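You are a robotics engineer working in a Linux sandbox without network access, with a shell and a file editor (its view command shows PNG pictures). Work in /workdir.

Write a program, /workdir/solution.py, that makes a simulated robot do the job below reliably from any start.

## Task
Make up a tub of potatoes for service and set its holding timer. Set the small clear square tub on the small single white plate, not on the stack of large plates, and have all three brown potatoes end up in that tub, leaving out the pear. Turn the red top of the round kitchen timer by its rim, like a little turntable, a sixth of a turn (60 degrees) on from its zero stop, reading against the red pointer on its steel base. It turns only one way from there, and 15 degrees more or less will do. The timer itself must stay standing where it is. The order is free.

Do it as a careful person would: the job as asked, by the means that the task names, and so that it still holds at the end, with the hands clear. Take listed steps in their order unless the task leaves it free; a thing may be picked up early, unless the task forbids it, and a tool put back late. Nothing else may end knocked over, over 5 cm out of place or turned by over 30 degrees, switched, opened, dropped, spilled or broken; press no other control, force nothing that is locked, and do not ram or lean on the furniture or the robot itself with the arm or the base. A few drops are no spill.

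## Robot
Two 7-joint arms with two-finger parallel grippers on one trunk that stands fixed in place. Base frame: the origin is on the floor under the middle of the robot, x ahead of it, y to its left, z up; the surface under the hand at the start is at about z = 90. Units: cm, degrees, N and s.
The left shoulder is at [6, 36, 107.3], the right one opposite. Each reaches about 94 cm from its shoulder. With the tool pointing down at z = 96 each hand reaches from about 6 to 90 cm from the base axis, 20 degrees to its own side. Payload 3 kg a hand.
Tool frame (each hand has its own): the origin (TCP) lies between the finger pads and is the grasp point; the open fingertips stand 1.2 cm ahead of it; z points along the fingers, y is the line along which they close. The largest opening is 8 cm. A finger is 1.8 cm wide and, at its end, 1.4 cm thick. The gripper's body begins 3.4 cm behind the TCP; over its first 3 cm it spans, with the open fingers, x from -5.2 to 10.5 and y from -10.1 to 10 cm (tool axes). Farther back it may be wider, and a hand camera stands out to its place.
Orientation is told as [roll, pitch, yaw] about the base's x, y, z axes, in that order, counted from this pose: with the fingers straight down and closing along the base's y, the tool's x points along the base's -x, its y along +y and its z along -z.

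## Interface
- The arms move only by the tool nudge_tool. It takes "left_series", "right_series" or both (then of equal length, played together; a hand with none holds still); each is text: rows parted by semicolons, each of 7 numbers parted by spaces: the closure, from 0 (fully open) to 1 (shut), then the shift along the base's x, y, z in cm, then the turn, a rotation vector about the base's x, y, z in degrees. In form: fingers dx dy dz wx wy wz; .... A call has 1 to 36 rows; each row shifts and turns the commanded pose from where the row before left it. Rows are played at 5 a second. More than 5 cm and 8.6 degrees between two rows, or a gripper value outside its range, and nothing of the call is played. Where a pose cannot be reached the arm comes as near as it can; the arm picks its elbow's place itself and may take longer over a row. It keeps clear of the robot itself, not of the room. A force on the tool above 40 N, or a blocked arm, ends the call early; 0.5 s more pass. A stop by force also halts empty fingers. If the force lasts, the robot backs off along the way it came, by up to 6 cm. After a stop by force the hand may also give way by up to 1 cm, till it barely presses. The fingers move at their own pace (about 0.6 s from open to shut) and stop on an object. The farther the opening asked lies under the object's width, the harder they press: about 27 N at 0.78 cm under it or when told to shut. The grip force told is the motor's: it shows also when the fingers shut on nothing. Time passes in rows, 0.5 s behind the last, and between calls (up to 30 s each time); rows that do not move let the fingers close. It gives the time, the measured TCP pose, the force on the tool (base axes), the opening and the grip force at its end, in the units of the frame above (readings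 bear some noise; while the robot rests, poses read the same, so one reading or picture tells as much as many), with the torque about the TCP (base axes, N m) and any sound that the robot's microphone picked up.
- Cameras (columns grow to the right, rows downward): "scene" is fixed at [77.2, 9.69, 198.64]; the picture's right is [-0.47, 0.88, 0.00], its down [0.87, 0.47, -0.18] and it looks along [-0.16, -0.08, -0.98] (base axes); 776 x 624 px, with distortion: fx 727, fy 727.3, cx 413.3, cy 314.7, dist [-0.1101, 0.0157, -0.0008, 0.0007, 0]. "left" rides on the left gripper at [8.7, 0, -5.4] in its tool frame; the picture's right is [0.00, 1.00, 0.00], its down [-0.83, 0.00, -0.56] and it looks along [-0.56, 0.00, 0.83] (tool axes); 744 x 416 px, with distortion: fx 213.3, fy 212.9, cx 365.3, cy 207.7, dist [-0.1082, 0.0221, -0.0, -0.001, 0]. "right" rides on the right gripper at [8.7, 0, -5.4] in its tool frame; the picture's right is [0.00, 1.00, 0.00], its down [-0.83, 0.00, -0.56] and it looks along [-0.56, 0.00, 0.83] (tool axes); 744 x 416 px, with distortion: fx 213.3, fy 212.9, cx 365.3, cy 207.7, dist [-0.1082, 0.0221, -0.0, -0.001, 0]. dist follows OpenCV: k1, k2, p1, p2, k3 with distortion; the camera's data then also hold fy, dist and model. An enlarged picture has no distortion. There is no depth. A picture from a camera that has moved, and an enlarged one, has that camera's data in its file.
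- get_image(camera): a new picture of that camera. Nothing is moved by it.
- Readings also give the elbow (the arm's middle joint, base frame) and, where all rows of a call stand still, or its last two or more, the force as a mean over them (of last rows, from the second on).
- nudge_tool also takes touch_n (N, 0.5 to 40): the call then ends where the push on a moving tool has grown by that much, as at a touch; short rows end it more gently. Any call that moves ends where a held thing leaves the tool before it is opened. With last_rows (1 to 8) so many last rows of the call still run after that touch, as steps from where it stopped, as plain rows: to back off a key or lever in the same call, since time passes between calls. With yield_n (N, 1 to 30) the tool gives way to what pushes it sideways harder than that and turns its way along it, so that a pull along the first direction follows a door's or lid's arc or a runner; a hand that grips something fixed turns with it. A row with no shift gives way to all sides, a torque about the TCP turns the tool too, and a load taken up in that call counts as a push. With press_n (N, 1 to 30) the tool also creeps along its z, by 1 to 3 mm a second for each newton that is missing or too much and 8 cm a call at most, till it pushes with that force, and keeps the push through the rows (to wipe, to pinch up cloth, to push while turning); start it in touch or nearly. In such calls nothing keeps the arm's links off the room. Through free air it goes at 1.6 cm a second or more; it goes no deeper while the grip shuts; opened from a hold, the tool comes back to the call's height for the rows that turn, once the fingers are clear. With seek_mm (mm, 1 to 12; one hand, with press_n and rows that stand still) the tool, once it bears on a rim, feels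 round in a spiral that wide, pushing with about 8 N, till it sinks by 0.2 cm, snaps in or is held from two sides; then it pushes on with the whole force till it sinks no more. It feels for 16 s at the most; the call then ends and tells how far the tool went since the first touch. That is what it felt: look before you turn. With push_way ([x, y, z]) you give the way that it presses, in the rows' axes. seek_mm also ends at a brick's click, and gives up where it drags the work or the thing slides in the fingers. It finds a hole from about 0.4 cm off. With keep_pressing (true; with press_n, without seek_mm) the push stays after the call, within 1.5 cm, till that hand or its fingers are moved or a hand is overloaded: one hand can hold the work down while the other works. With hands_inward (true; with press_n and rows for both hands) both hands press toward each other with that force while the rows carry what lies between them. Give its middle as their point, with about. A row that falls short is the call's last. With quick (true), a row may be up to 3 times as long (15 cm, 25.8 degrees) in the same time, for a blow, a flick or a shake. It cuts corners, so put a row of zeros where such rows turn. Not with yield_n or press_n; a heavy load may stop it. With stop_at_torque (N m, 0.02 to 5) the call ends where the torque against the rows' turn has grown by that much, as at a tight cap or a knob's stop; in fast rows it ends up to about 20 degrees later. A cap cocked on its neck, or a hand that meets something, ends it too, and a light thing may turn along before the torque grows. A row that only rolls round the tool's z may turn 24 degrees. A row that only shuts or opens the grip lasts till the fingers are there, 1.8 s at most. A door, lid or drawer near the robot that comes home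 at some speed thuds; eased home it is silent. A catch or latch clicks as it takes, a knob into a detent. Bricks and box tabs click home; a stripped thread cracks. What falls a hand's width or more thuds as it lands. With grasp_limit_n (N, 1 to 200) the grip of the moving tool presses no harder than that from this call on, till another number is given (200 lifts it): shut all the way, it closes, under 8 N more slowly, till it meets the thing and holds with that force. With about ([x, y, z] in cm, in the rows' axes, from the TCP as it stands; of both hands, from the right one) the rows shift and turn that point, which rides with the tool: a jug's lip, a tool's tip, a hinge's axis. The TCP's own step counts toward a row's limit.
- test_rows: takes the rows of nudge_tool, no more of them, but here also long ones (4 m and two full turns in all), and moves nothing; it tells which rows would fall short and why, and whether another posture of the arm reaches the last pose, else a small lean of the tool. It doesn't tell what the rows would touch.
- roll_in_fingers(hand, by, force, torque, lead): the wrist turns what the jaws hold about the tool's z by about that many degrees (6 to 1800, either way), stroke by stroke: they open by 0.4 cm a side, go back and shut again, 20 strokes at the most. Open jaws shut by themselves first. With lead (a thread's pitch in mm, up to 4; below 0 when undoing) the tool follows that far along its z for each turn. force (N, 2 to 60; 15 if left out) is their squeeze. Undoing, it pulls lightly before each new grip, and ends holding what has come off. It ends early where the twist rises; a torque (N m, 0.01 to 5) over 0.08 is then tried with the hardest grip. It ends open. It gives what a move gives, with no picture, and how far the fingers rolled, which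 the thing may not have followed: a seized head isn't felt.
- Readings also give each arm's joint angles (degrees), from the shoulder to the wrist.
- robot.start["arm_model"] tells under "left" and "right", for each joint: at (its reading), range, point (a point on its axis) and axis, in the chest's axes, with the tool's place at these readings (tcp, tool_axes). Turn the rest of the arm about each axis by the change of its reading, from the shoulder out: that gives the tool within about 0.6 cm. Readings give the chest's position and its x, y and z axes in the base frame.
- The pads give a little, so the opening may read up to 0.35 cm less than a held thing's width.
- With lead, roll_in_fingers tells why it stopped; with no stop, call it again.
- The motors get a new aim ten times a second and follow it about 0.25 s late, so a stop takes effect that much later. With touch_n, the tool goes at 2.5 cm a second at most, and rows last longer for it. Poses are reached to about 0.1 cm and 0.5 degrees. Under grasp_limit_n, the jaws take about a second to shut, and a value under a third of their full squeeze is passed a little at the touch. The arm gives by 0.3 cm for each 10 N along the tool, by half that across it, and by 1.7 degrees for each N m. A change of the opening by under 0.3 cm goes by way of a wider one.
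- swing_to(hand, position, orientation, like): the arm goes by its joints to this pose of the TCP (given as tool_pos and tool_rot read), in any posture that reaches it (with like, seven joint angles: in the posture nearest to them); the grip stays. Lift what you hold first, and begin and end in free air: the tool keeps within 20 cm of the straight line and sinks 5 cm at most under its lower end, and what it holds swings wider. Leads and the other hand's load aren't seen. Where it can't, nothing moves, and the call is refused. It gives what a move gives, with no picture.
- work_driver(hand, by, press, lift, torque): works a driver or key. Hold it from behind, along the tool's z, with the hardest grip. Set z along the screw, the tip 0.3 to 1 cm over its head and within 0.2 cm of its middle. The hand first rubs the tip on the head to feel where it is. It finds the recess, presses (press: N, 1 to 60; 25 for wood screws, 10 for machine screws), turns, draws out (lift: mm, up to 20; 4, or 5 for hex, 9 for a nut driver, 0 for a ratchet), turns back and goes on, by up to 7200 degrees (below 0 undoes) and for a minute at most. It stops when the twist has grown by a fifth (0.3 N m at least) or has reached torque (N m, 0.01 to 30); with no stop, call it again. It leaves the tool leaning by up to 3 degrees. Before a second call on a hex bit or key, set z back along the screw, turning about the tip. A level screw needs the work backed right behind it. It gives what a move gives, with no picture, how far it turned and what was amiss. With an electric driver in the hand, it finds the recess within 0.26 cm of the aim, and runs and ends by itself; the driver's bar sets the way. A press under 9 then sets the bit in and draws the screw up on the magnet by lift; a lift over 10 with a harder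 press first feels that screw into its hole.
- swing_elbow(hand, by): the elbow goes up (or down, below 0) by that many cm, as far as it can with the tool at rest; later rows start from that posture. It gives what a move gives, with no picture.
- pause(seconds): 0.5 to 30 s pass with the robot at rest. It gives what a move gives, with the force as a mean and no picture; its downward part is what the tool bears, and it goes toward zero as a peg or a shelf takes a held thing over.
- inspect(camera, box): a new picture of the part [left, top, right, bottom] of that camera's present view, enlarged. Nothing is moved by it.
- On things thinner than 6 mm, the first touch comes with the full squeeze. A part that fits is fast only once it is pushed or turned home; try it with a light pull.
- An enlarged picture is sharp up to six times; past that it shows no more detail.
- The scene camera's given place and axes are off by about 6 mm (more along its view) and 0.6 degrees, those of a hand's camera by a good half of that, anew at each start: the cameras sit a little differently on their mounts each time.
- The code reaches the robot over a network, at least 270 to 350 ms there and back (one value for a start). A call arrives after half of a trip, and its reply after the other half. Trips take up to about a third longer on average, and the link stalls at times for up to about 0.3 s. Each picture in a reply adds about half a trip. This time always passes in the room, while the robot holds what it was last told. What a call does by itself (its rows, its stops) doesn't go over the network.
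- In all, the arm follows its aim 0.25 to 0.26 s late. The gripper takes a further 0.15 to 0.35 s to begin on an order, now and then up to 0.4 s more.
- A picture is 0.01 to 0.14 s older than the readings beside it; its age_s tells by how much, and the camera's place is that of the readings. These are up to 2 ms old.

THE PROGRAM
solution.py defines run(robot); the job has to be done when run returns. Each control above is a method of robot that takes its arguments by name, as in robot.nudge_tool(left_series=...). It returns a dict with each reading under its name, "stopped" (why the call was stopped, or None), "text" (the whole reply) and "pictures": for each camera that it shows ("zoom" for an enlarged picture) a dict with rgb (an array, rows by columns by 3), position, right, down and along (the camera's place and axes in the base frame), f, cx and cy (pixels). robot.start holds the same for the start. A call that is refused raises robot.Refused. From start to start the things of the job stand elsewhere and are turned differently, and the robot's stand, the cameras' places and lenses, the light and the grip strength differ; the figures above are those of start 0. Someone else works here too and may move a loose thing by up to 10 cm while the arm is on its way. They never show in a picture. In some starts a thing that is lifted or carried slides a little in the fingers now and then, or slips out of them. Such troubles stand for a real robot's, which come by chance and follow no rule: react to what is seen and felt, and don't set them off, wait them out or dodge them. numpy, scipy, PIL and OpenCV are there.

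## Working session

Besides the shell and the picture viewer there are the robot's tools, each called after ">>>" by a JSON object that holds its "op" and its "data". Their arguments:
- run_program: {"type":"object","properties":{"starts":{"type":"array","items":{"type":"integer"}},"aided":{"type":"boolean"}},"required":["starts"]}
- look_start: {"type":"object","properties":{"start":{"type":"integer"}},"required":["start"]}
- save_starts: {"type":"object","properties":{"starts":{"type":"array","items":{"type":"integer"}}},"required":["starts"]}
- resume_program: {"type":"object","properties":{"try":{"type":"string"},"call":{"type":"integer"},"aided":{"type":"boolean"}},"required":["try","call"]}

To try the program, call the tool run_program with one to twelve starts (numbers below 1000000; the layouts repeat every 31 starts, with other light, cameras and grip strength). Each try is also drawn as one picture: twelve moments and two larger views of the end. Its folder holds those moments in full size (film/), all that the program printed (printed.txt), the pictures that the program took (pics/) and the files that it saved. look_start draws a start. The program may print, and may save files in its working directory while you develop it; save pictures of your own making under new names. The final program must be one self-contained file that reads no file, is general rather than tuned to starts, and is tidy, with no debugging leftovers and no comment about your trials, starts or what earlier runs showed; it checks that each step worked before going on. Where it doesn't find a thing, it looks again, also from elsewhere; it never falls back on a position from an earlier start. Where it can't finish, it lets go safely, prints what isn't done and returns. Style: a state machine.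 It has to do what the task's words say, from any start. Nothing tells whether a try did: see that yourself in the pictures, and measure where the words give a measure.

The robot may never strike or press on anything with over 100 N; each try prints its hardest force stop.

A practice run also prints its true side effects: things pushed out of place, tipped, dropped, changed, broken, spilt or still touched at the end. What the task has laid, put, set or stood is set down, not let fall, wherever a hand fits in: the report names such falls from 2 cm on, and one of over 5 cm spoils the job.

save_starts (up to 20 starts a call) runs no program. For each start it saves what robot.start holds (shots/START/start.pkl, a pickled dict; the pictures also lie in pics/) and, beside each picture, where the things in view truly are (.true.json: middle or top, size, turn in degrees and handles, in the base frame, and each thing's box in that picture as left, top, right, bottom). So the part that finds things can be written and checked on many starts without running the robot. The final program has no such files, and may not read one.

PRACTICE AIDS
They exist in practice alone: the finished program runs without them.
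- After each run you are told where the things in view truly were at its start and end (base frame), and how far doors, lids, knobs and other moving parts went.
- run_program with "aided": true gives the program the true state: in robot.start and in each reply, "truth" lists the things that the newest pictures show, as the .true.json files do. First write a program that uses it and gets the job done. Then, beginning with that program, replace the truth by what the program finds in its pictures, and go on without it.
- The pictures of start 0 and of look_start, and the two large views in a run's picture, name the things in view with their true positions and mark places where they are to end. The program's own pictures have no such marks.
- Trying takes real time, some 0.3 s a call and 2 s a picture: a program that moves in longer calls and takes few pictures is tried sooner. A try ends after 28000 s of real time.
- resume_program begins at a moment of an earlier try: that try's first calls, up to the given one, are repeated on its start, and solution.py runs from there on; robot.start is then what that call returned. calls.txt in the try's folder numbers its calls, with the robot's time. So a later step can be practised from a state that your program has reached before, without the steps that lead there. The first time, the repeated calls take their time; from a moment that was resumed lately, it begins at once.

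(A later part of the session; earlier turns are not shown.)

View /workdir/runs/006_start0/film.png

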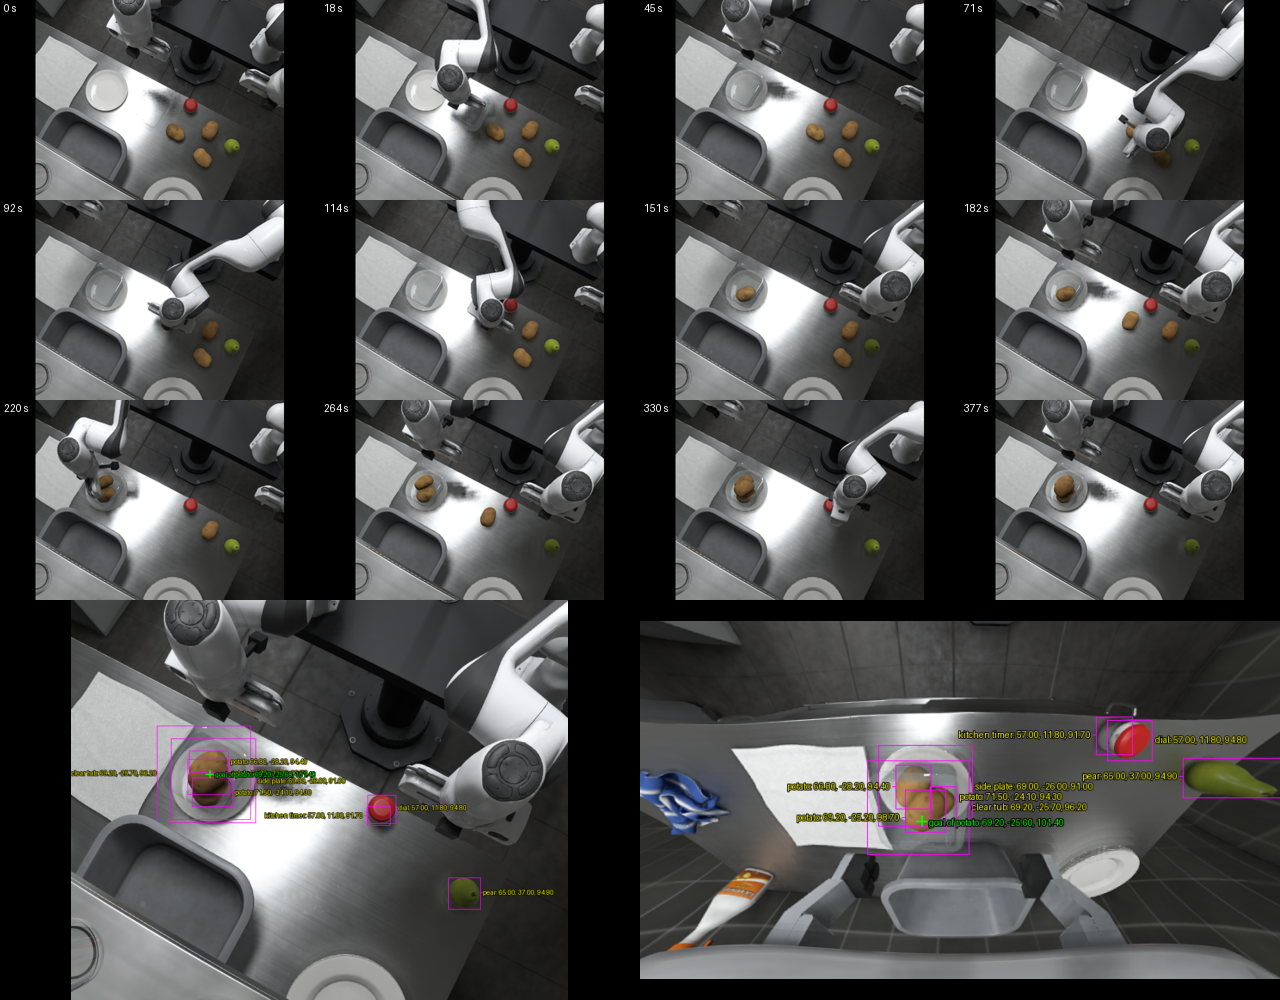

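>>> {"op": "run_program", "data": {"starts": [1,2,3,5,6,22], "aided": true}}

```text
start 1: the program ran to its end; ended at 1471 s after 435 calls; force stops 0; side effects: none; picture: runs/007_start1/film.png
truly, at the start (base frame, cm): clear tub middle [61.1, 0.5, 95.0], turned -92.0 degrees; side plate middle [64.0, -21.0, 91.0], turned 180.0 degrees; potato middle [73.2, 15.5, 92.6], turned 89.0 degrees; potato middle [55.7, 29.8, 92.6], turned -119.0 degrees; potato middle [72.0, 32.0, 92.6], turned 180.0 degrees; dial middle [64.9, 17.2, 94.8], turned to 0.0 degrees (shut 0.0, open 355.0); pear middle [60.0, 42.0, 94.9], turned 180.0 degrees; kitchen timer middle [64.9, 17.2, 91.7], turned -90.0 degrees
truly, at the end (base frame, cm): clear tub middle [63.6, -20.7, 96.2], turned -92.0 degrees; side plate middle [64.0, -20.9, 91.0], turned -179.0 degrees; potato middle [73.2, 15.5, 92.6], turned 89.0 degrees; potato middle [62.3, -18.9, 94.4], turned -132.0 degrees; potato middle [65.8, -23.6, 94.5], turned -129.0 degrees; dial middle [65.0, 17.4, 94.8], turned to 58.0 degrees (shut 0.0, open 355.0); kitchen timer middle [65.0, 17.4, 91.7], turned -97.0 degrees; pear middle [60.0, 42.0, 94.9], turned 180.0 degrees; drying cloth middle [68.9, -48.1, 90.3]; washing up bowl middle [94.0, -14.0, 97.5], turned -90.0 degrees
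truly, parts that move: dial turns from 0 (shut) to 355 (open) degrees: 0 at the start, 0 to 59.6 on the way, 58 at the end; left clean ware counter sliding door slides from 0 (shut) to 590 (open) mm: 0 at the start, 0 to 0 on the way, 0 at the end
4.4]y-132.0t1 potato[65.8,-23.6,94.5]y-129.0t88 dial[65.0,17.3,94.8]y54.7t timer[65.0,17.3,91.7]y-95.0t0
   [421] t1449.0 l [65.16, 17.36, 98.96] [0.2, 0.0, -0.1] F[-1.0, 0.8, -0.2] T[0.02, -0.04, 0.0] w8.01   
   [422] t1451.9 l [65.12, 17.47, 95.01] [0.2, 0.0, -0.1] F[0.3, 0.3, 0.2] T[0.02, -0.01, -0.02] w8.01 {'touch_n': 4.0}  
   [423] t1453.8 l [65.13, 17.47, 95.06] [0.0, -0.1, -0.1] F[0.8, 0.2, -0.1] T[-0.05, 0.01, -0.01] w6.13 {'grasp_limit_n': 20}  
   [424] t1455.3 l [65.17, 17.44, 95.05] [-0.1, -0.1, -6.7] F[0.5, 1.0, 4.8] T[0.02, 0.01, 0.0] w6.13 {'press_n': 5}  
   [425] t1457.4 l [65.14, 17.4, 95.06] [-0.2, -0.1, -6.7] F[0.3, 0.4, 0.9] T[0.02, 0.02, 0.01] w8.01   
   [426] t1459.4 l [65.0, 17.51, 102.8] [-0.2, -0.1, -6.7] F[-0.1, 0.0, 0.4] T[0.01, 0.02, 0.0] w8.01   
   cpu 0.7
STATE read_scale | loaded 2 | plate(63.7,-21.0,-89,q0.58) tub(63.8,-20.8,88,q0.65) timer(64.9,17.3,153,q0.98) potato(73.1,15.6,72,q0.83) pear(59.7,41.7,56,q0.62)
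   [427] t1460.5 l [65.06, 17.5, 103.0] [-0.2, -0.1, -6.7] F[0.3, -1.1, 0.0] T[0.01, -0.02, -0.06] w8.01   
   [428] t1462.0 l [62.15, 17.83, 102.96] [-0.2, -0.2, -6.7] F[-0.5, 0.0, 0.8] T[0.01, 0.03, 0.0] w8.01   
   [429] image left tub[63.6,-20.7,96.2]y-92.0t3 plate[64.0,-20.9,91.0]y-179.0t0 potato[73.2,15.5,92.6]y89.0t0 potato[62.3,-18.9,94.4]y-132.0t1 potato[65.8,-23.6,94.5]y-129.0t88 dial[65.0,17.4,94.8]y58.9t timer[65.0,17.4,91.7]y-97.0t0
The timer reads 59.0 degrees.
   cpu 0.8
STATE survey | loaded 2 | 
   [431] t1465.0 l [62.08, 17.79, 107.52] [-0.2, -0.2, -6.7] F[-0.5, 0.4, -0.1] T[0.03, 0.03, -0.01] w8.01   
   [432] t1467.2 l [57.24, 22.12, 119.58] [0.0, 0.2, 0.1] F[-1.3, 0.1, 0.0] T[-0.01, 0.0, 0.0] w8.01   
   [433] t1469.6 r [57.13, -19.88, 119.99] [0.0, -0.1, -0.3] F[0.0, -0.2, -0.1] T[-0.02, -0.05, 0.06] w7.96   
   [434] image right tub[63.6,-20.7,96.2]y-92.0t3 plate[64.0,-20.9,91.0]y-179.0t0 potato[73.2,15.5,92.6]y89.0t0 potato[62.3,-18.9,94.4]y-132.0t1 potato[65.8,-23.6,94.5]y-129.0t88 dial[65.0,17.4,94.8]y58.1t timer[65.0,17.4,91.7]y-97.0t0
   [435] image left tub[63.6,-20.7,96.2]y-92.0t3 plate[64.0,-20.9,91.0]y-179.0t0 potato[73.2,15.5,92.6]y89.0t0 potato[62.3,-18.9,94.4]y-132.0t1 potato[65.8,-23.6,94.5]y-129.0t88 dial[65.0,17.4,94.8]y58.0t timer[65.0,17.4,91.7]y-97.0t0
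   cpu 4.1
STATE decide | loaded 2 | plate(63.8,-21.0,-87,q0.62) tub(63.7,-20.8,88,q0.65) timer(64.6,17.5,174,q0.98) potato(72.7,15.7,76,q0.95) pear(59.7,41.7,58,q0.63)
   cpu 0.0
Not done: not all potatoes are in the tub

start 2: the program ran to its end; ended at 664 s after 286 calls; force stops 0; side effects: none; picture: runs/007_start2/film.png
truly, at the start (base frame, cm): clear tub middle [71.0, -7.0, 95.0], turned -180.0 degrees; side plate middle [69.0, -26.0, 91.0], turned -180.0 degrees; potato middle [68.4, 10.9, 92.6], turned 104.0 degrees; potato middle [65.6, 24.6, 92.6], turned -149.0 degrees; potato middle [77.0, 27.0, 92.6], turned -180.0 degrees; dial middle [56.6, 14.1, 94.8], turned to 0.0 degrees (shut 0.0, open 355.0); pear middle [65.0, 37.0, 94.9], turned 180.0 degrees; kitchen timer middle [56.6, 14.1, 91.7], turned 75.0 degrees
truly, at the end (base frame, cm): clear tub middle [68.5, -25.3, 96.2], turned -178.0 degrees; side plate middle [68.8, -25.7, 91.0], turned -179.0 degrees; potato middle [67.0, -23.8, 94.3], turned -120.0 degrees; potato middle [69.3, -24.8, 98.8], turned -119.0 degrees; potato middle [72.0, -27.1, 94.5], turned -115.0 degrees; dial middle [56.6, 14.1, 94.8], turned to 0.0 degrees (shut 0.0, open 355.0); pear middle [65.0, 37.0, 94.9], turned 180.0 degrees; kitchen timer middle [56.6, 14.1, 91.7], turned 75.0 degrees; washing up bowl middle [99.0, -19.0, 97.5], turned -90.0 degrees
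truly, parts that move: dial turns from 0 (shut) to 355 (open) degrees: 0 at the start, 0 to 0 on the way, 0 at the end; left clean ware counter sliding door slides from 0 (shut) to 590 (open) mm: 0 at the start, 0 to 0 on the way, 0 at the end
tub(68.9,-25.6,2,q0.57) timer(56.4,14.1,-157,q0.97) pear(64.4,36.6,-140,q0.72)
   [274] t635.2 l [58.99, 15.37, 107.66] [0.0, -0.1, -159.8] F[0.4, 0.0, -0.2] T[-0.04, 0.0, 0.03] w7.97   
   cpu 0.0
STATE survey | loaded 1 | 
   [275] t640.9 l [56.81, 22.3, 119.68] [0.2, 0.1, 0.1] F[0.7, 0.5, 0.5] T[-0.02, -0.01, 0.01] w7.97   
   [276] t643.3 r [56.9, -19.92, 119.61] [-0.1, 0.1, 0.2] F[-0.8, -0.5, 1.1] T[-0.01, 0.01, 0.03] w7.94   
   [277] image right tub[68.5,-25.3,96.2]y-178.0t3 plate[68.8,-25.7,91.0]y-179.0t0 potato[67.0,-23.8,94.3]y-120.0t3 potato[69.3,-24.8,98.8]y-119.0t6 potato[72.0,-27.1,94.5]y-115.0t83 dial[56.6,14.1,94.8]y0.0t timer[56.6,14.1,91.7]y75.0t0
   [278] image left tub[68.5,-25.3,96.2]y-178.0t3 plate[68.8,-25.7,91.0]y-179.0t0 potato[67.0,-23.8,94.3]y-120.0t3 potato[69.3,-24.8,98.8]y-119.0t6 potato[72.0,-27.1,94.5]y-115.0t83 dial[56.6,14.1,94.8]y0.0t timer[56.6,14.1,91.7]y75.0t0
   [279] t650.3 r [63.87, -33.99, 116.61] [0.1, 0.1, 0.1] F[-0.5, 0.2, 0.6] T[0.0, -0.03, 0.0] w7.94   
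   [280] t652.6 l [65.82, 8.26, 116.54] [0.3, 0.2, -0.1] F[0.3, 0.2, 1.0] T[-0.01, -0.02, -0.02] w7.97   
   [281] image right tub[68.5,-25.3,96.2]y-178.0t3 plate[68.8,-25.7,91.0]y-179.0t0 potato[67.0,-23.8,94.3]y-120.0t3 potato[69.3,-24.8,98.8]y-119.0t6 potato[72.0,-27.1,94.5]y-115.0t83 dial[56.6,14.1,94.8]y0.0t timer[56.6,14.1,91.7]y75.0t0
   [282] image left tub[68.5,-25.3,96.2]y-178.0t3 plate[68.8,-25.7,91.0]y-179.0t0 potato[67.0,-23.8,94.3]y-120.0t3 potato[69.3,-24.8,98.8]y-119.0t6 potato[72.0,-27.1,94.5]y-115.0t83 dial[56.6,14.1,94.8]y0.0t timer[56.6,14.1,91.7]y75.0t0
   [283] t659.1 l [51.68, 38.2, 116.52] [0.1, 0.1, -0.1] F[-0.2, 0.6, 0.5] T[-0.03, -0.05, 0.01] w7.97   
   [284] t662.4 r [63.83, -2.07, 116.48] [-0.1, 0.0, 0.1] F[-0.2, 0.2, -0.9] T[0.03, 0.04, -0.03] w7.94   
   [285] image right tub[68.5,-25.3,96.2]y-178.0t3 plate[68.8,-25.7,91.0]y-179.0t0 potato[67.0,-23.8,94.3]y-120.0t3 potato[69.3,-24.8,98.8]y-119.0t6 potato[72.0,-27.1,94.5]y-115.0t83 dial[56.6,14.1,94.8]y0.0t timer[56.6,14.1,91.7]y75.0t0
   [286] image left tub[68.5,-25.3,96.2]y-178.0t3 plate[68.8,-25.7,91.0]y-179.0t0 potato[67.0,-23.8,94.3]y-120.0t3 potato[69.3,-24.8,98.8]y-119.0t6 potato[72.0,-27.1,94.5]y-115.0t83 dial[56.6,14.1,94.8]y0.0t timer[56.6,14.1,91.7]y75.0t0
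   cpu 8.9
STATE decide | loaded 1 | plate(68.6,-25.8,2,q0.75) tub(68.9,-25.6,3,q0.61) timer(56.5,13.9,166,q0.99) pear(64.4,36.6,-140,q0.72)
   cpu 0.0
Not done: not all potatoes are in the tub; the timer is not set

start 3: the program ran to its end; ended at 412 s after 177 calls; force stops 0; side effects: none; picture: runs/007_start3/film.png
truly, at the start (base frame, cm): clear tub middle [71.0, -7.0, 95.0], turned 180.0 degrees; side plate middle [69.0, -26.0, 91.0], turned 180.0 degrees; potato middle [75.4, 14.2, 92.6], turned 12.0 degrees; potato middle [65.1, 25.2, 92.6], turned 179.0 degrees; potato middle [77.0, 27.0, 92.6], turned 180.0 degrees; dial middle [59.5, 7.9, 94.8], turned to 0.0 degrees (shut 0.0, open 355.0); pear middle [65.0, 37.0, 94.9], turned 180.0 degrees; kitchen timer middle [59.5, 7.9, 91.7], turned 166.0 degrees; tumbler middle [95.8, -9.9, 155.6], turned -81.0 degrees
truly, at the end (base frame, cm): clear tub middle [68.5, -26.6, 96.2], turned 177.0 degrees; side plate middle [68.9, -26.3, 91.0], turned 178.0 degrees; potato middle [70.9, -24.9, 94.1], turned -41.0 degrees; potato middle [68.9, -26.1, 99.2], turned 128.0 degrees; potato middle [66.5, -28.8, 94.6], turned 140.0 degrees; dial middle [59.4, 7.8, 94.8], turned to 55.9 degrees (shut 0.0, open 355.0); pear middle [65.0, 37.0, 94.9], turned 180.0 degrees; kitchen timer middle [59.4, 7.8, 91.7], turned 157.0 degrees; washing up bowl middle [99.0, -19.0, 97.5], turned -90.0 degrees
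truly, parts that move: dial turns from 0 (shut) to 355 (open) degrees: 0 at the start, 0 to 59.9 on the way, 55.9 at the end; left clean ware counter sliding door slides from 0 (shut) to 590 (open) mm: 0 at the start, 0 to 0 on the way, 0 at the end
 potato[66.5,-28.8,94.6]y140.0t45 dial[59.4,7.8,94.8]y59.0t timer[59.4,7.8,91.7]y157.0t0
The timer reads 58.8 degrees.
   cpu 0.7
STATE survey | loaded 2 | 
   [165] t383.6 l [60.58, 10.94, 107.4] [0.3, -0.2, -114.2] F[-0.7, 0.5, 0.3] T[0.01, -0.01, 0.02] w8.0   
   [166] t387.8 l [57.02, 22.18, 119.52] [0.4, -0.3, 0.1] F[0.1, -0.5, -0.3] T[0.06, 0.04, -0.01] w8.0   
   [167] t390.3 r [56.91, -20.03, 120.06] [-0.1, 0.1, -0.3] F[-0.1, -0.4, 0.2] T[-0.02, -0.03, 0.02] w8.0   
   [168] image right tub[68.5,-26.6,96.2]y177.0t2 plate[68.9,-26.3,91.0]y178.0t0 potato[70.9,-24.9,94.1]y-41.0t6 potato[68.9,-26.1,99.2]y128.0t49 potato[66.5,-28.8,94.6]y140.0t45 dial[59.4,7.8,94.8]y58.0t timer[59.4,7.8,91.7]y157.0t0
   [169] image left tub[68.5,-26.6,96.2]y177.0t2 plate[68.9,-26.3,91.0]y178.0t0 potato[70.9,-24.9,94.1]y-41.0t6 potato[68.9,-26.1,99.2]y128.0t49 potato[66.5,-28.8,94.6]y140.0t45 dial[59.4,7.8,94.8]y58.0t timer[59.4,7.8,91.7]y157.0t0
   [170] t399.1 r [63.84, -33.88, 116.75] [0.0, 0.0, -0.2] F[0.3, -0.2, -0.4] T[-0.05, 0.07, 0.02] w8.0   
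   [171] t401.4 l [65.99, 8.17, 116.41] [0.5, -0.2, 0.0] F[-0.2, 1.3, -0.8] T[-0.02, -0.03, -0.03] w8.0   
   [172] image right tub[68.5,-26.6,96.2]y177.0t2 plate[68.9,-26.3,91.0]y178.0t0 potato[70.9,-24.9,94.1]y-41.0t6 potato[68.9,-26.1,99.2]y128.0t49 potato[66.5,-28.8,94.6]y140.0t45 dial[59.4,7.8,94.8]y56.9t timer[59.4,7.8,91.7]y157.0t0
   [173] image left tub[68.5,-26.6,96.2]y177.0t2 plate[68.9,-26.3,91.0]y178.0t0 potato[70.9,-24.9,94.1]y-41.0t6 potato[68.9,-26.1,99.2]y128.0t49 potato[66.5,-28.8,94.6]y140.0t45 dial[59.4,7.8,94.8]y56.9t timer[59.4,7.8,91.7]y157.0t0
   [174] t407.7 l [52.1, 38.24, 116.44] [0.3, -0.4, 0.0] F[0.2, 0.1, -0.5] T[0.02, 0.04, -0.03] w8.0   
   [175] t411.0 r [63.87, -2.05, 116.8] [-0.1, 0.0, -0.3] F[-0.3, -0.3, 0.4] T[0.05, 0.03, 0.0] w8.0   
   [176] image right tub[68.5,-26.6,96.2]y177.0t2 plate[68.9,-26.3,91.0]y178.0t0 potato[70.9,-24.9,94.1]y-41.0t6 potato[68.9,-26.1,99.2]y128.0t49 potato[66.5,-28.8,94.6]y140.0t45 dial[59.4,7.8,94.8]y56.0t timer[59.4,7.8,91.7]y157.0t0
   [177] image left tub[68.5,-26.6,96.2]y177.0t2 plate[68.9,-26.3,91.0]y178.0t0 potato[70.9,-24.9,94.1]y-41.0t6 potato[68.9,-26.1,99.2]y128.0t49 potato[66.5,-28.8,94.6]y140.0t45 dial[59.4,7.8,94.8]y55.9t timer[59.4,7.8,91.7]y157.0t0
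   cpu 10.3
STATE decide | loaded 2 | plate(69.1,-26.5,-90,q0.74) tub(68.9,-27.3,88,q0.57) timer(59.2,8.0,-175,q0.95) pear(64.5,36.7,-141,q0.71)
   cpu 0.0
Not done: not all potatoes are in the tub

start 5: the program ran to its end; ended at 367 s after 157 calls; force stops 0; side effects: none; picture: runs/007_start5/film.png
truly, at the start (base frame, cm): clear tub middle [61.8, 2.3, 95.0], turned -169.0 degrees; side plate middle [69.0, -21.0, 91.0], turned -180.0 degrees; potato middle [77.5, 12.1, 92.6], turned -91.0 degrees; potato middle [63.7, 28.0, 92.6], turned -144.0 degrees; potato middle [77.0, 32.0, 92.6], turned -180.0 degrees; dial middle [61.6, 17.1, 94.8], turned to 0.0 degrees (shut 0.0, open 355.0); pear middle [65.0, 42.0, 94.9], turned 180.0 degrees; kitchen timer middle [61.6, 17.1, 91.7], turned 97.0 degrees
truly, at the end (base frame, cm): clear tub middle [68.9, -20.9, 96.2], turned -179.0 degrees; side plate middle [69.0, -21.0, 91.0], turned -180.0 degrees; potato middle [67.0, -19.0, 94.2], turned -131.0 degrees; potato middle [71.7, -22.9, 94.5], turned -132.0 degrees; potato middle [68.1, -20.3, 98.9], turned -135.0 degrees; dial middle [61.5, 17.1, 94.8], turned to 57.1 degrees (shut 0.0, open 355.0); kitchen timer middle [61.5, 17.1, 91.7], turned 94.0 degrees; pear middle [65.0, 42.0, 94.9], turned 180.0 degrees; drying cloth middle [73.9, -48.1, 90.3]
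truly, parts that move: dial turns from 0 (shut) to 355 (open) degrees: 0 at the start, 0 to 59.3 on the way, 57.1 at the end; left clean ware counter sliding door slides from 0 (shut) to 590 (open) mm: 0 at the start, 0 to 0 on the way, 0 at the end
-21.0,91.0]y-180.0t0 potato[67.0,-19.0,94.2]y-131.0t8 potato[71.7,-22.9,94.5]y-132.0t52 potato[68.1,-20.3,98.9]y-135.0t15 dial[61.6,17.1,94.8]y0.0t timer[61.6,17.1,91.7]y97.0t0
   [143] t336.4 l [61.52, 17.28, 99.29] [-0.1, 0.1, -79.8] F[1.7, 0.0, -0.1] T[-0.01, 0.02, 0.02] w7.98   
   [144] t339.3 l [61.51, 17.24, 95.35] [-0.1, 0.1, -79.8] F[-0.5, 1.1, 1.0] T[0.03, -0.01, 0.0] w7.98 {'touch_n': 4.0}  
   [145] t341.5 l [61.53, 17.24, 95.37] [-0.1, 0.1, -79.3] F[-0.4, 0.0, 0.1] T[0.03, 0.02, -0.01] w6.11 {'grasp_limit_n': 20}  
   [146] t346.0 l [61.61, 17.15, 95.38] [0.0, 0.2, -141.2] F[0.3, -1.4, 4.9] T[0.04, 0.05, -0.05] w6.11 {'press_n': 5}  
   [147] t348.0 l [61.61, 17.14, 95.38] [-0.1, 0.2, -141.2] F[0.1, 0.8, -0.7] T[0.03, -0.01, -0.02] w8.02   
   [148] t350.1 l [61.53, 17.27, 103.07] [-0.1, 0.2, -141.2] F[0.3, 0.5, -0.4] T[0.02, -0.03, -0.01] w8.02   
   cpu 0.6
STATE read_scale | loaded 3 | plate(68.8,-21.1,-1,q0.71) tub(69.0,-20.8,-0,q0.70) timer(61.6,17.2,97,q0.95) pear(64.7,41.6,48,q0.55)
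   [149] t351.5 l [61.57, 17.29, 107.2] [-0.1, 0.2, -141.2] F[0.3, -0.7, -0.1] T[0.02, 0.01, 0.01] w8.02   
   [150] t354.1 l [64.54, 17.42, 103.3] [-0.2, 0.0, -175.6] F[0.7, -0.1, 0.0] T[0.03, -0.03, 0.0] w8.02   
   [151] image left tub[68.9,-20.9,96.2]y-179.0t0 plate[69.0,-21.0,91.0]y-180.0t0 potato[67.0,-19.0,94.2]y-131.0t8 potato[71.7,-22.9,94.5]y-132.0t52 potato[68.1,-20.3,98.9]y-135.0t15 dial[61.5,17.1,94.8]y58.4t timer[61.5,17.1,91.7]y94.0t0
The timer reads 58.2 degrees.
   cpu 0.7
STATE survey | loaded 3 | 
   [153] t357.3 l [64.5, 17.45, 107.81] [-0.2, 0.0, -175.6] F[-0.4, 0.1, 0.4] T[0.0, -0.01, 0.02] w8.02   
   [154] t363.4 l [57.02, 21.94, 119.77] [-0.5, 0.1, 0.4] F[-0.4, -0.7, 0.4] T[0.03, 0.02, -0.01] w8.02   
   [155] t365.9 r [56.97, -20.02, 119.89] [0.1, -0.1, 0.0] F[1.0, 0.1, -0.1] T[-0.04, -0.04, 0.0] w7.99   
   [156] image right tub[68.9,-20.9,96.2]y-179.0t0 plate[69.0,-21.0,91.0]y-180.0t0 potato[67.0,-19.0,94.2]y-131.0t8 potato[71.7,-22.9,94.5]y-132.0t52 potato[68.1,-20.3,98.9]y-135.0t15 dial[61.5,17.1,94.8]y57.2t timer[61.5,17.1,91.7]y94.0t0
   [157] image left tub[68.9,-20.9,96.2]y-179.0t0 plate[69.0,-21.0,91.0]y-180.0t0 potato[67.0,-19.0,94.2]y-131.0t8 potato[71.7,-22.9,94.5]y-132.0t52 potato[68.1,-20.3,98.9]y-135.0t15 dial[61.5,17.1,94.8]y57.2t timer[61.5,17.1,91.7]y94.0t0
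   cpu 3.9
STATE decide | loaded 3 | plate(68.8,-21.1,2,q0.72) tub(69.0,-20.8,0,q0.69) timer(61.3,17.0,122,q0.96) pear(64.7,41.7,48,q0.56)
   cpu 0.0
All done.

start 6: the program ran to its end; ended at 431 s after 177 calls; force stops 0; side effects: none; picture: runs/007_start6/film.png
truly, at the start (base frame, cm): clear tub middle [76.0, -7.0, 95.0], turned 180.0 degrees; side plate middle [74.0, -26.0, 91.0], turned 180.0 degrees; potato middle [81.2, 14.0, 92.6], turned -1.0 degrees; potato middle [67.4, 24.5, 92.6], turned 87.0 degrees; potato middle [82.0, 27.0, 92.6], turned 180.0 degrees; dial middle [68.7, 9.9, 94.8], turned to 0.0 degrees (shut 0.0, open 355.0); pear middle [70.0, 37.0, 94.9], turned 180.0 degrees
truly, at the end (base frame, cm): clear tub middle [73.5, -26.4, 96.2], turned 178.0 degrees; side plate middle [73.9, -26.2, 91.0], turned 179.0 degrees; potato middle [75.7, -24.7, 94.1], turned -41.0 degrees; potato middle [73.7, -25.6, 98.7], turned -46.0 degrees; potato middle [71.1, -28.5, 94.5], turned 138.0 degrees; dial middle [68.1, 9.6, 94.8], turned to 55.5 degrees (shut 0.0, open 355.0); kitchen timer middle [68.1, 9.6, 91.7], turned 150.0 degrees; pear middle [70.0, 37.0, 94.9], turned 180.0 degrees
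truly, parts that move: dial turns from 0 (shut) to 355 (open) degrees: 0 at the start, 0 to 59.8 on the way, 55.5 at the end; left clean ware counter sliding door slides from 0 (shut) to 590 (open) mm: 0 at the start, 0 to 0 on the way, 0 at the end
0t28 potato[71.1,-28.5,94.5]y138.0t25 dial[68.1,9.6,94.8]y58.8t timer[68.1,9.6,91.7]y150.0t0
The timer reads 58.8 degrees.
   cpu 0.7
STATE survey | loaded 2 | 
   [165] t400.9 l [69.53, 12.41, 107.61] [-0.2, -0.2, -119.7] F[-0.8, 0.3, 0.0] T[0.02, 0.02, -0.01] w8.0   
   [166] t405.6 l [56.96, 22.09, 119.73] [-0.2, 0.0, 0.3] F[0.6, -0.1, -0.1] T[-0.01, -0.02, 0.0] w8.0   
   [167] t408.2 r [56.88, -20.05, 119.82] [0.1, 0.1, -0.2] F[-0.1, 0.0, -0.6] T[0.01, 0.03, 0.02] w7.96   
   [168] image right tub[73.5,-26.4,96.2]y178.0t2 plate[73.9,-26.2,91.0]y179.0t0 potato[75.7,-24.7,94.1]y-41.0t5 potato[73.7,-25.6,98.7]y-46.0t28 potato[71.1,-28.5,94.5]y138.0t25 dial[68.1,9.6,94.8]y57.7t timer[68.1,9.6,91.7]y150.0t0
   [169] image left tub[73.5,-26.4,96.2]y178.0t2 plate[73.9,-26.2,91.0]y179.0t0 potato[75.7,-24.7,94.1]y-41.0t5 potato[73.7,-25.6,98.7]y-46.0t28 potato[71.1,-28.5,94.5]y138.0t25 dial[68.1,9.6,94.8]y57.6t timer[68.1,9.6,91.7]y150.0t0
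   [170] t417.1 r [63.87, -34.11, 116.84] [0.2, 0.1, -0.2] F[0.0, 0.6, -0.5] T[-0.03, -0.02, 0.0] w7.96   
   [171] t419.5 l [65.9, 8.06, 116.66] [-0.1, -0.1, 0.2] F[0.2, 1.2, 0.0] T[-0.03, 0.01, -0.04] w8.0   
   [172] image right tub[73.5,-26.4,96.2]y178.0t2 plate[73.9,-26.2,91.0]y179.0t0 potato[75.7,-24.7,94.1]y-41.0t5 potato[73.7,-25.6,98.7]y-46.0t28 potato[71.1,-28.5,94.5]y138.0t25 dial[68.1,9.6,94.8]y56.6t timer[68.1,9.6,91.7]y150.0t0
   [173] image left tub[73.5,-26.4,96.2]y178.0t2 plate[73.9,-26.2,91.0]y179.0t0 potato[75.7,-24.7,94.1]y-41.0t5 potato[73.7,-25.6,98.7]y-46.0t28 potato[71.1,-28.5,94.5]y138.0t25 dial[68.1,9.6,94.8]y56.5t timer[68.1,9.6,91.7]y150.0t0
   [174] t426.1 l [51.92, 38.12, 116.74] [-0.2, -0.2, 0.2] F[-0.4, 0.2, 0.3] T[0.04, -0.02, 0.02] w8.0   
   [175] t429.5 r [63.91, -2.0, 116.77] [0.0, 0.1, -0.2] F[0.1, -0.2, 1.4] T[0.0, -0.03, 0.02] w7.96   
   [176] image right tub[73.5,-26.4,96.2]y178.0t2 plate[73.9,-26.2,91.0]y179.0t0 potato[75.7,-24.7,94.1]y-41.0t5 potato[73.7,-25.6,98.7]y-46.0t28 potato[71.1,-28.5,94.5]y138.0t25 dial[68.1,9.6,94.8]y55.6t timer[68.1,9.6,91.7]y150.0t0
   [177] image left tub[73.5,-26.4,96.2]y178.0t2 plate[73.9,-26.2,91.0]y179.0t0 potato[75.7,-24.7,94.1]y-41.0t5 potato[73.7,-25.6,98.7]y-46.0t28 potato[71.1,-28.5,94.5]y138.0t25 dial[68.1,9.6,94.8]y55.5t timer[68.1,9.6,91.7]y150.0t0
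   cpu 10.3
STATE decide | loaded 2 | plate(73.6,-26.4,1,q0.87) tub(73.5,-27.5,88,q0.61) timer(67.9,9.6,136,q0.97) pear(69.4,36.5,-147,q0.61)
   cpu 0.0
Not done: not all potatoes are in the tub

start 22: the program ran to its end; ended at 975 s after 358 calls; force stops 0; side effects: none; picture: runs/007_start22/film.png
truly, at the start (base frame, cm): clear tub middle [76.0, -12.0, 95.0], turned 180.0 degrees; side plate middle [74.0, -31.0, 91.0], turned 180.0 degrees; potato middle [80.6, 5.3, 92.6], turned -176.0 degrees; potato middle [68.0, 20.0, 92.6], turned 180.0 degrees; potato middle [82.0, 22.0, 92.6], turned 180.0 degrees; dial middle [70.4, 10.2, 94.8], turned to 0.0 degrees (shut 0.0, open 355.0); pear middle [70.0, 32.0, 94.9], turned 180.0 degrees; kitchen timer middle [70.4, 10.2, 91.7], turned 103.0 degrees
truly, at the end (base frame, cm): clear tub middle [74.0, -31.4, 96.2], turned 178.0 degrees; side plate middle [74.0, -31.1, 91.0], turned 179.0 degrees; potato middle [75.2, -30.8, 99.0], turned -44.0 degrees; potato middle [72.0, 3.7, 92.7], turned 165.0 degrees; potato middle [75.2, -32.7, 94.2], turned 132.0 degrees; dial middle [70.5, 10.3, 94.8], turned to 0.0 degrees (shut 0.0, open 355.0); kitchen timer middle [70.5, 10.3, 91.7], turned 105.0 degrees; pear middle [70.0, 32.0, 94.9], turned 180.0 degrees; dinner plate middle [106.0, 21.0, 93.1], turned 155.0 degrees; dinner plate middle [106.0, 20.9, 92.5], turned -178.0 degrees; dinner plate middle [106.0, 21.0, 91.9], turned -159.0 degrees; dinner plate middle [106.0, 21.0, 91.2], turned 157.0 degrees; washing up bowl middle [104.0, -24.0, 97.5], turned -90.0 degrees
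truly, parts that move: dial turns from 0 (shut) to 355 (open) degrees: 0 at the start, 0 to 0 on the way, 0 at the end; left clean ware counter sliding door slides from 0 (shut) to 590 (open) mm: 0 at the start, 0 to 0 on the way, 0 at the end
3,10.1,159,q0.98) potato(67.9,20.0,173,q0.97) pear(69.5,31.7,-154,q0.68)
   [354] t971.0 l [71.11, 4.9, 104.82] [7.4, -0.4, -26.0] F[-0.1, 0.5, -0.2] T[0.01, 0.02, -0.01] w7.98   
      TEXT ['left hand out of reach, approached as far as the arm can: row 1 (row 1: joint 1 at its end (1 is at the shoulder); short by 0.4 cm and 0.0 degrees)']
   cpu 0.0
Setback: the left arm did not get through: it fell short
STATE recover | loaded 0 | plate(74.2,-31.1,1,q0.93) tub(75.1,-32.8,87,q0.60) timer(70.3,10.1,159,q0.98) potato(67.9,20.0,173,q0.97) pear(69.5,31.7,-154,q0.68)
   [355] t972.0 l [71.12, 5.07, 105.35] [7.8, -0.7, -25.5] F[0.1, 0.3, -0.1] T[-0.05, 0.04, 0.04] w7.98   
      TEXT ['left hand out of reach, approached as far as the arm can: row 1 (row 1: joint 1 at its end (1 is at the shoulder); short by 0.3 cm and 0.0 degrees)']
   cpu 0.0
Setback: the left arm did not get through: it fell short
STATE recover | loaded 0 | plate(74.2,-31.1,1,q0.93) tub(75.1,-32.8,87,q0.60) timer(70.3,10.1,159,q0.98) potato(67.9,20.0,173,q0.97) pear(69.5,31.7,-154,q0.68)
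   [356] t973.0 l [71.09, 5.06, 105.74] [7.8, -0.8, -25.6] F[0.8, -0.3, 0.0] T[0.0, -0.02, 0.0] w7.98   
      TEXT ['left hand out of reach, approached as far as the arm can: row 1 (row 1: joint 1 at its end (1 is at the shoulder); short by 2.2 cm and 0.0 degrees)']
   cpu 0.0
Setback: the left arm did not get through: it fell short
STATE recover | loaded 0 | plate(74.2,-31.1,1,q0.93) tub(75.1,-32.8,87,q0.60) timer(70.3,10.1,159,q0.98) potato(67.9,20.0,173,q0.97) pear(69.5,31.7,-154,q0.68)
   [357] t974.1 l [71.12, 5.21, 106.2] [7.5, -1.2, -25.6] F[-0.5, 0.2, 0.1] T[0.02, 0.01, -0.01] w7.98   
      TEXT ['left hand out of reach, approached as far as the arm can: row 1 (row 1: joint 1 at its end (1 is at the shoulder); short by 1.8 cm and 0.0 degrees)']
   cpu 0.0
Setback: the left arm did not get through: it fell short
STATE recover | loaded 0 | plate(74.2,-31.1,1,q0.93) tub(75.1,-32.8,87,q0.60) timer(70.3,10.1,159,q0.98) potato(67.9,20.0,173,q0.97) pear(69.5,31.7,-154,q0.68)
   [358] t975.1 l [71.16, 5.33, 106.74] [7.5, -1.2, -25.0] F[-0.4, -0.2, 0.5] T[-0.02, -0.03, 0.0] w7.98   
      TEXT ['left hand out of reach, approached as far as the arm can: row 1 (row 1: joint 1 at its end (1 is at the shoulder); short by 1.3 cm and 0.0 degrees)']
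   cpu 0.0
Setback: the left arm did not get through: it fell short
Not done: the tub is not on the small plate; not all potatoes are in the tub; the timer is not set
```

```bash
cd /workdir; cat > dev/ev.sh <<'EOF'
# events of a run
for d in "$@"; do echo "== $d"; grep -E "^Setback|TEXT|^The |^Not done|^All done|Traceback|Error" runs/$d/printed.txt | cut -c1-260 | uniq -c; done
EOF
chmod +x dev/ev.sh; dev/ev.sh 007_start1 007_start2 007_start3 007_start5 007_start6 007_start22
```

```text
== 007_start1
      4 Setback: the tub is no longer where it was
      6 Setback: the potato does not lie still
      1 Setback: the potato is no longer where it was
      5 Setback: the potato does not lie still
      1 Setback: the left arm did not get through: it fell short
      1 Setback: the potato does not lie still
      1 The timer reads 0.2 degrees.
      1 The timer reads 55.0 degrees.
      1 The timer reads 59.0 degrees.
      1 Not done: not all potatoes are in the tub
== 007_start2
      2 Setback: the tub is no longer where it was
      5 Setback: the timer's pointer was not seen
      1 Not done: not all potatoes are in the tub; the timer is not set
== 007_start3
      1 Setback: the tub is no longer where it was
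      1 The timer reads -0.1 degrees.
      1 The timer reads 53.0 degrees.
      1 The timer reads 58.8 degrees.
      1 Not done: not all potatoes are in the tub
== 007_start5
      1 The timer reads 0.1 degrees.
      1 The timer reads 58.2 degrees.
      1 All done.
== 007_start6
      1 Setback: the tub is no longer where it was
      1 The timer reads 0.2 degrees.
      1 The timer reads 50.9 degrees.
      1 The timer reads 58.8 degrees.
      1 Not done: not all potatoes are in the tub
== 007_start22
      1       TEXT ['left hand out of reach, approached as far as the arm can: row 13 (row 13: the arm is stretched; short by 0.2 cm and 3.0 degrees)']
      1 Setback: the left arm did not get through: it fell short
      1       TEXT ['left hand out of reach, approached as far as the arm can: row 12 (row 12: the arm is stretched; short by 0.2 cm and 4.0 degrees)']
      1 Setback: the left arm did not get through: it fell short
      1       TEXT ['left hand out of reach, approached as far as the arm can: row 13 (row 13: the arm is stretched; short by 0.1 cm and 7.0 degrees)']
      1 Setback: the left arm did not get through: it fell short
      1       TEXT ['left hand out of reach, approached as far as the arm can: row 13 (row 13: the arm is stretched; short by 0.2 cm and 7.0 degrees)']
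      1 Setback: the left arm did not get through: it fell short
      1       TEXT ['left hand out of reach, approached as far as the arm can: row 13 (row 13: the arm is stretched; short by 0.2 cm and 4.0 degrees)']
      1 Setback: the left arm did not get through: it fell short
      1 Setback: the tub is no longer where it was
      1       TEXT ['left hand out of reach, approached as far as the arm can: row 8 (row 8: the arm is stretched; short by 0.2 cm and 4.0 degrees)']
      1 Setback: the left arm did not get through: it fell short
      1       TEXT ['left hand out of reach, approached as far as the arm can: row 9 (row 9: the arm is stretched; short by 0.3 cm and 3.0 degrees)']
      1 Setback: the left arm did not get through: it fell short
      1       TEXT ['left hand out of reach, approached as far as the arm can: row 9 (row 9: the arm is stretched; short by 0.2 cm and 4.0 degrees)']
      1 Setback: the left arm did not get through: it fell short
      1       TEXT ['left hand out of reach, approached as far as the arm can: row 9 (row 9: the arm is stretched; short by 0.2 cm and 4.0 degrees)']
      1 Setback: the left arm did not get through: it fell short
      1       TEXT ['left hand out of reach, approached as far as the arm can: row 8 (row 8: the arm is stretched; short by 0.2 cm and 3.0 degrees)']
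      1 Setback: the left arm did not get through: it fell short
      1       TEXT ['left hand out of reach, approached as far as the arm can: row 9 (row 9: the arm is stretched; short by 0.1 cm and 4.0 degrees)']
      1 Setback: the left arm did not get through: it fell short
      1       TEXT ['left hand out of reach, approached as far as the arm can: row 9 (row 9: the arm is stretched; short by 0.3 cm and 7.0 degrees)']
      1 Setback: the left arm did not get through: it fell short
      1       TEXT ['left hand out of reach, approached as far as the arm can: row 9 (row 9: the arm is stretched; short by 0.1 cm and 4.0 degrees)']
      1 Setback: the left arm did not get through: it fell short
      1 Setback: the tub is no longer where it was
      1       TEXT ['left hand out of reach, approached as far as the arm can: row 16 (row 16: joint 1 at its end (1 is at the shoulder); short by 2.0 cm and 1.0 degrees)']
      1 Setback: the left arm did not get through: it fell short
      1       TEXT ['left hand out of reach, approached as far as the arm can: row 3 (row 3: joint 1 at its end (1 is at the shoulder); short by 1.5 cm and 0.0 degrees)']
      1 Setback: the left arm did not get through: it fell short
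      1       TEXT ['left hand out of reach, approached as far as the arm can: row 1 (row 1: joint 1 at its end (1 is at the shoulder); short by 0.7 cm and 0.0 degrees)']
      1 Setback: the left arm did not get through: it fell short
      1       TEXT ['left hand out of reach, approached as far as the arm can: row 1 (row 1: joint 1 at its end (1 is at the shoulder); short by 0.6 cm and 0.0 degrees)']
      1 Setback: the left arm did not get through: it fell short
      1       TEXT ['left hand out of reach, approached as far as the arm can: row 1 (row 1: joint 1 at its end (1 is at the shoulder); short by 0.5 cm and 0.0 degrees)']
      1 Setback: the left arm did not get through: it fell short
      1       TEXT ['left hand out of reach, approached as far as the arm can: row 1 (row 1: joint 1 at its end (1 is at the shoulder); short by 0.4 cm and 0.0 degrees)']
      1 Setback: the left arm did not get through: it fell short
      1       TEXT ['left hand out of reach, approached as far as the arm can: row 1 (row 1: joint 1 at its end (1 is at the shoulder); short by 0.3 cm and 0.0 degrees)']
      1 Setback: the left arm did not get through: it fell short
      1       TEXT ['left hand out of reach, approached as far as the arm can: row 1 (row 1: joint 1 at its end (1 is at the shoulder); short by 2.2 cm and 0.0 degrees)']
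      1 Setback: the left arm did not get through: it fell short
      1       TEXT ['left hand out of reach, approached as far as the arm can: row 1 (row 1: joint 1 at its end (1 is at the shoulder); short by 1.8 cm and 0.0 degrees)']
      1 Setback: the left arm did not get through: it fell short
      1       TEXT ['left hand out of reach, approached as far as the arm can: row 1 (row 1: joint 1 at its end (1 is at the shoulder); short by 1.3 cm and 0.0 degrees)']
      1 Setback: the left arm did not get through: it fell short
      1 Not done: the tub is not on the small plate; not all potatoes are in the tub; the timer is not set
```

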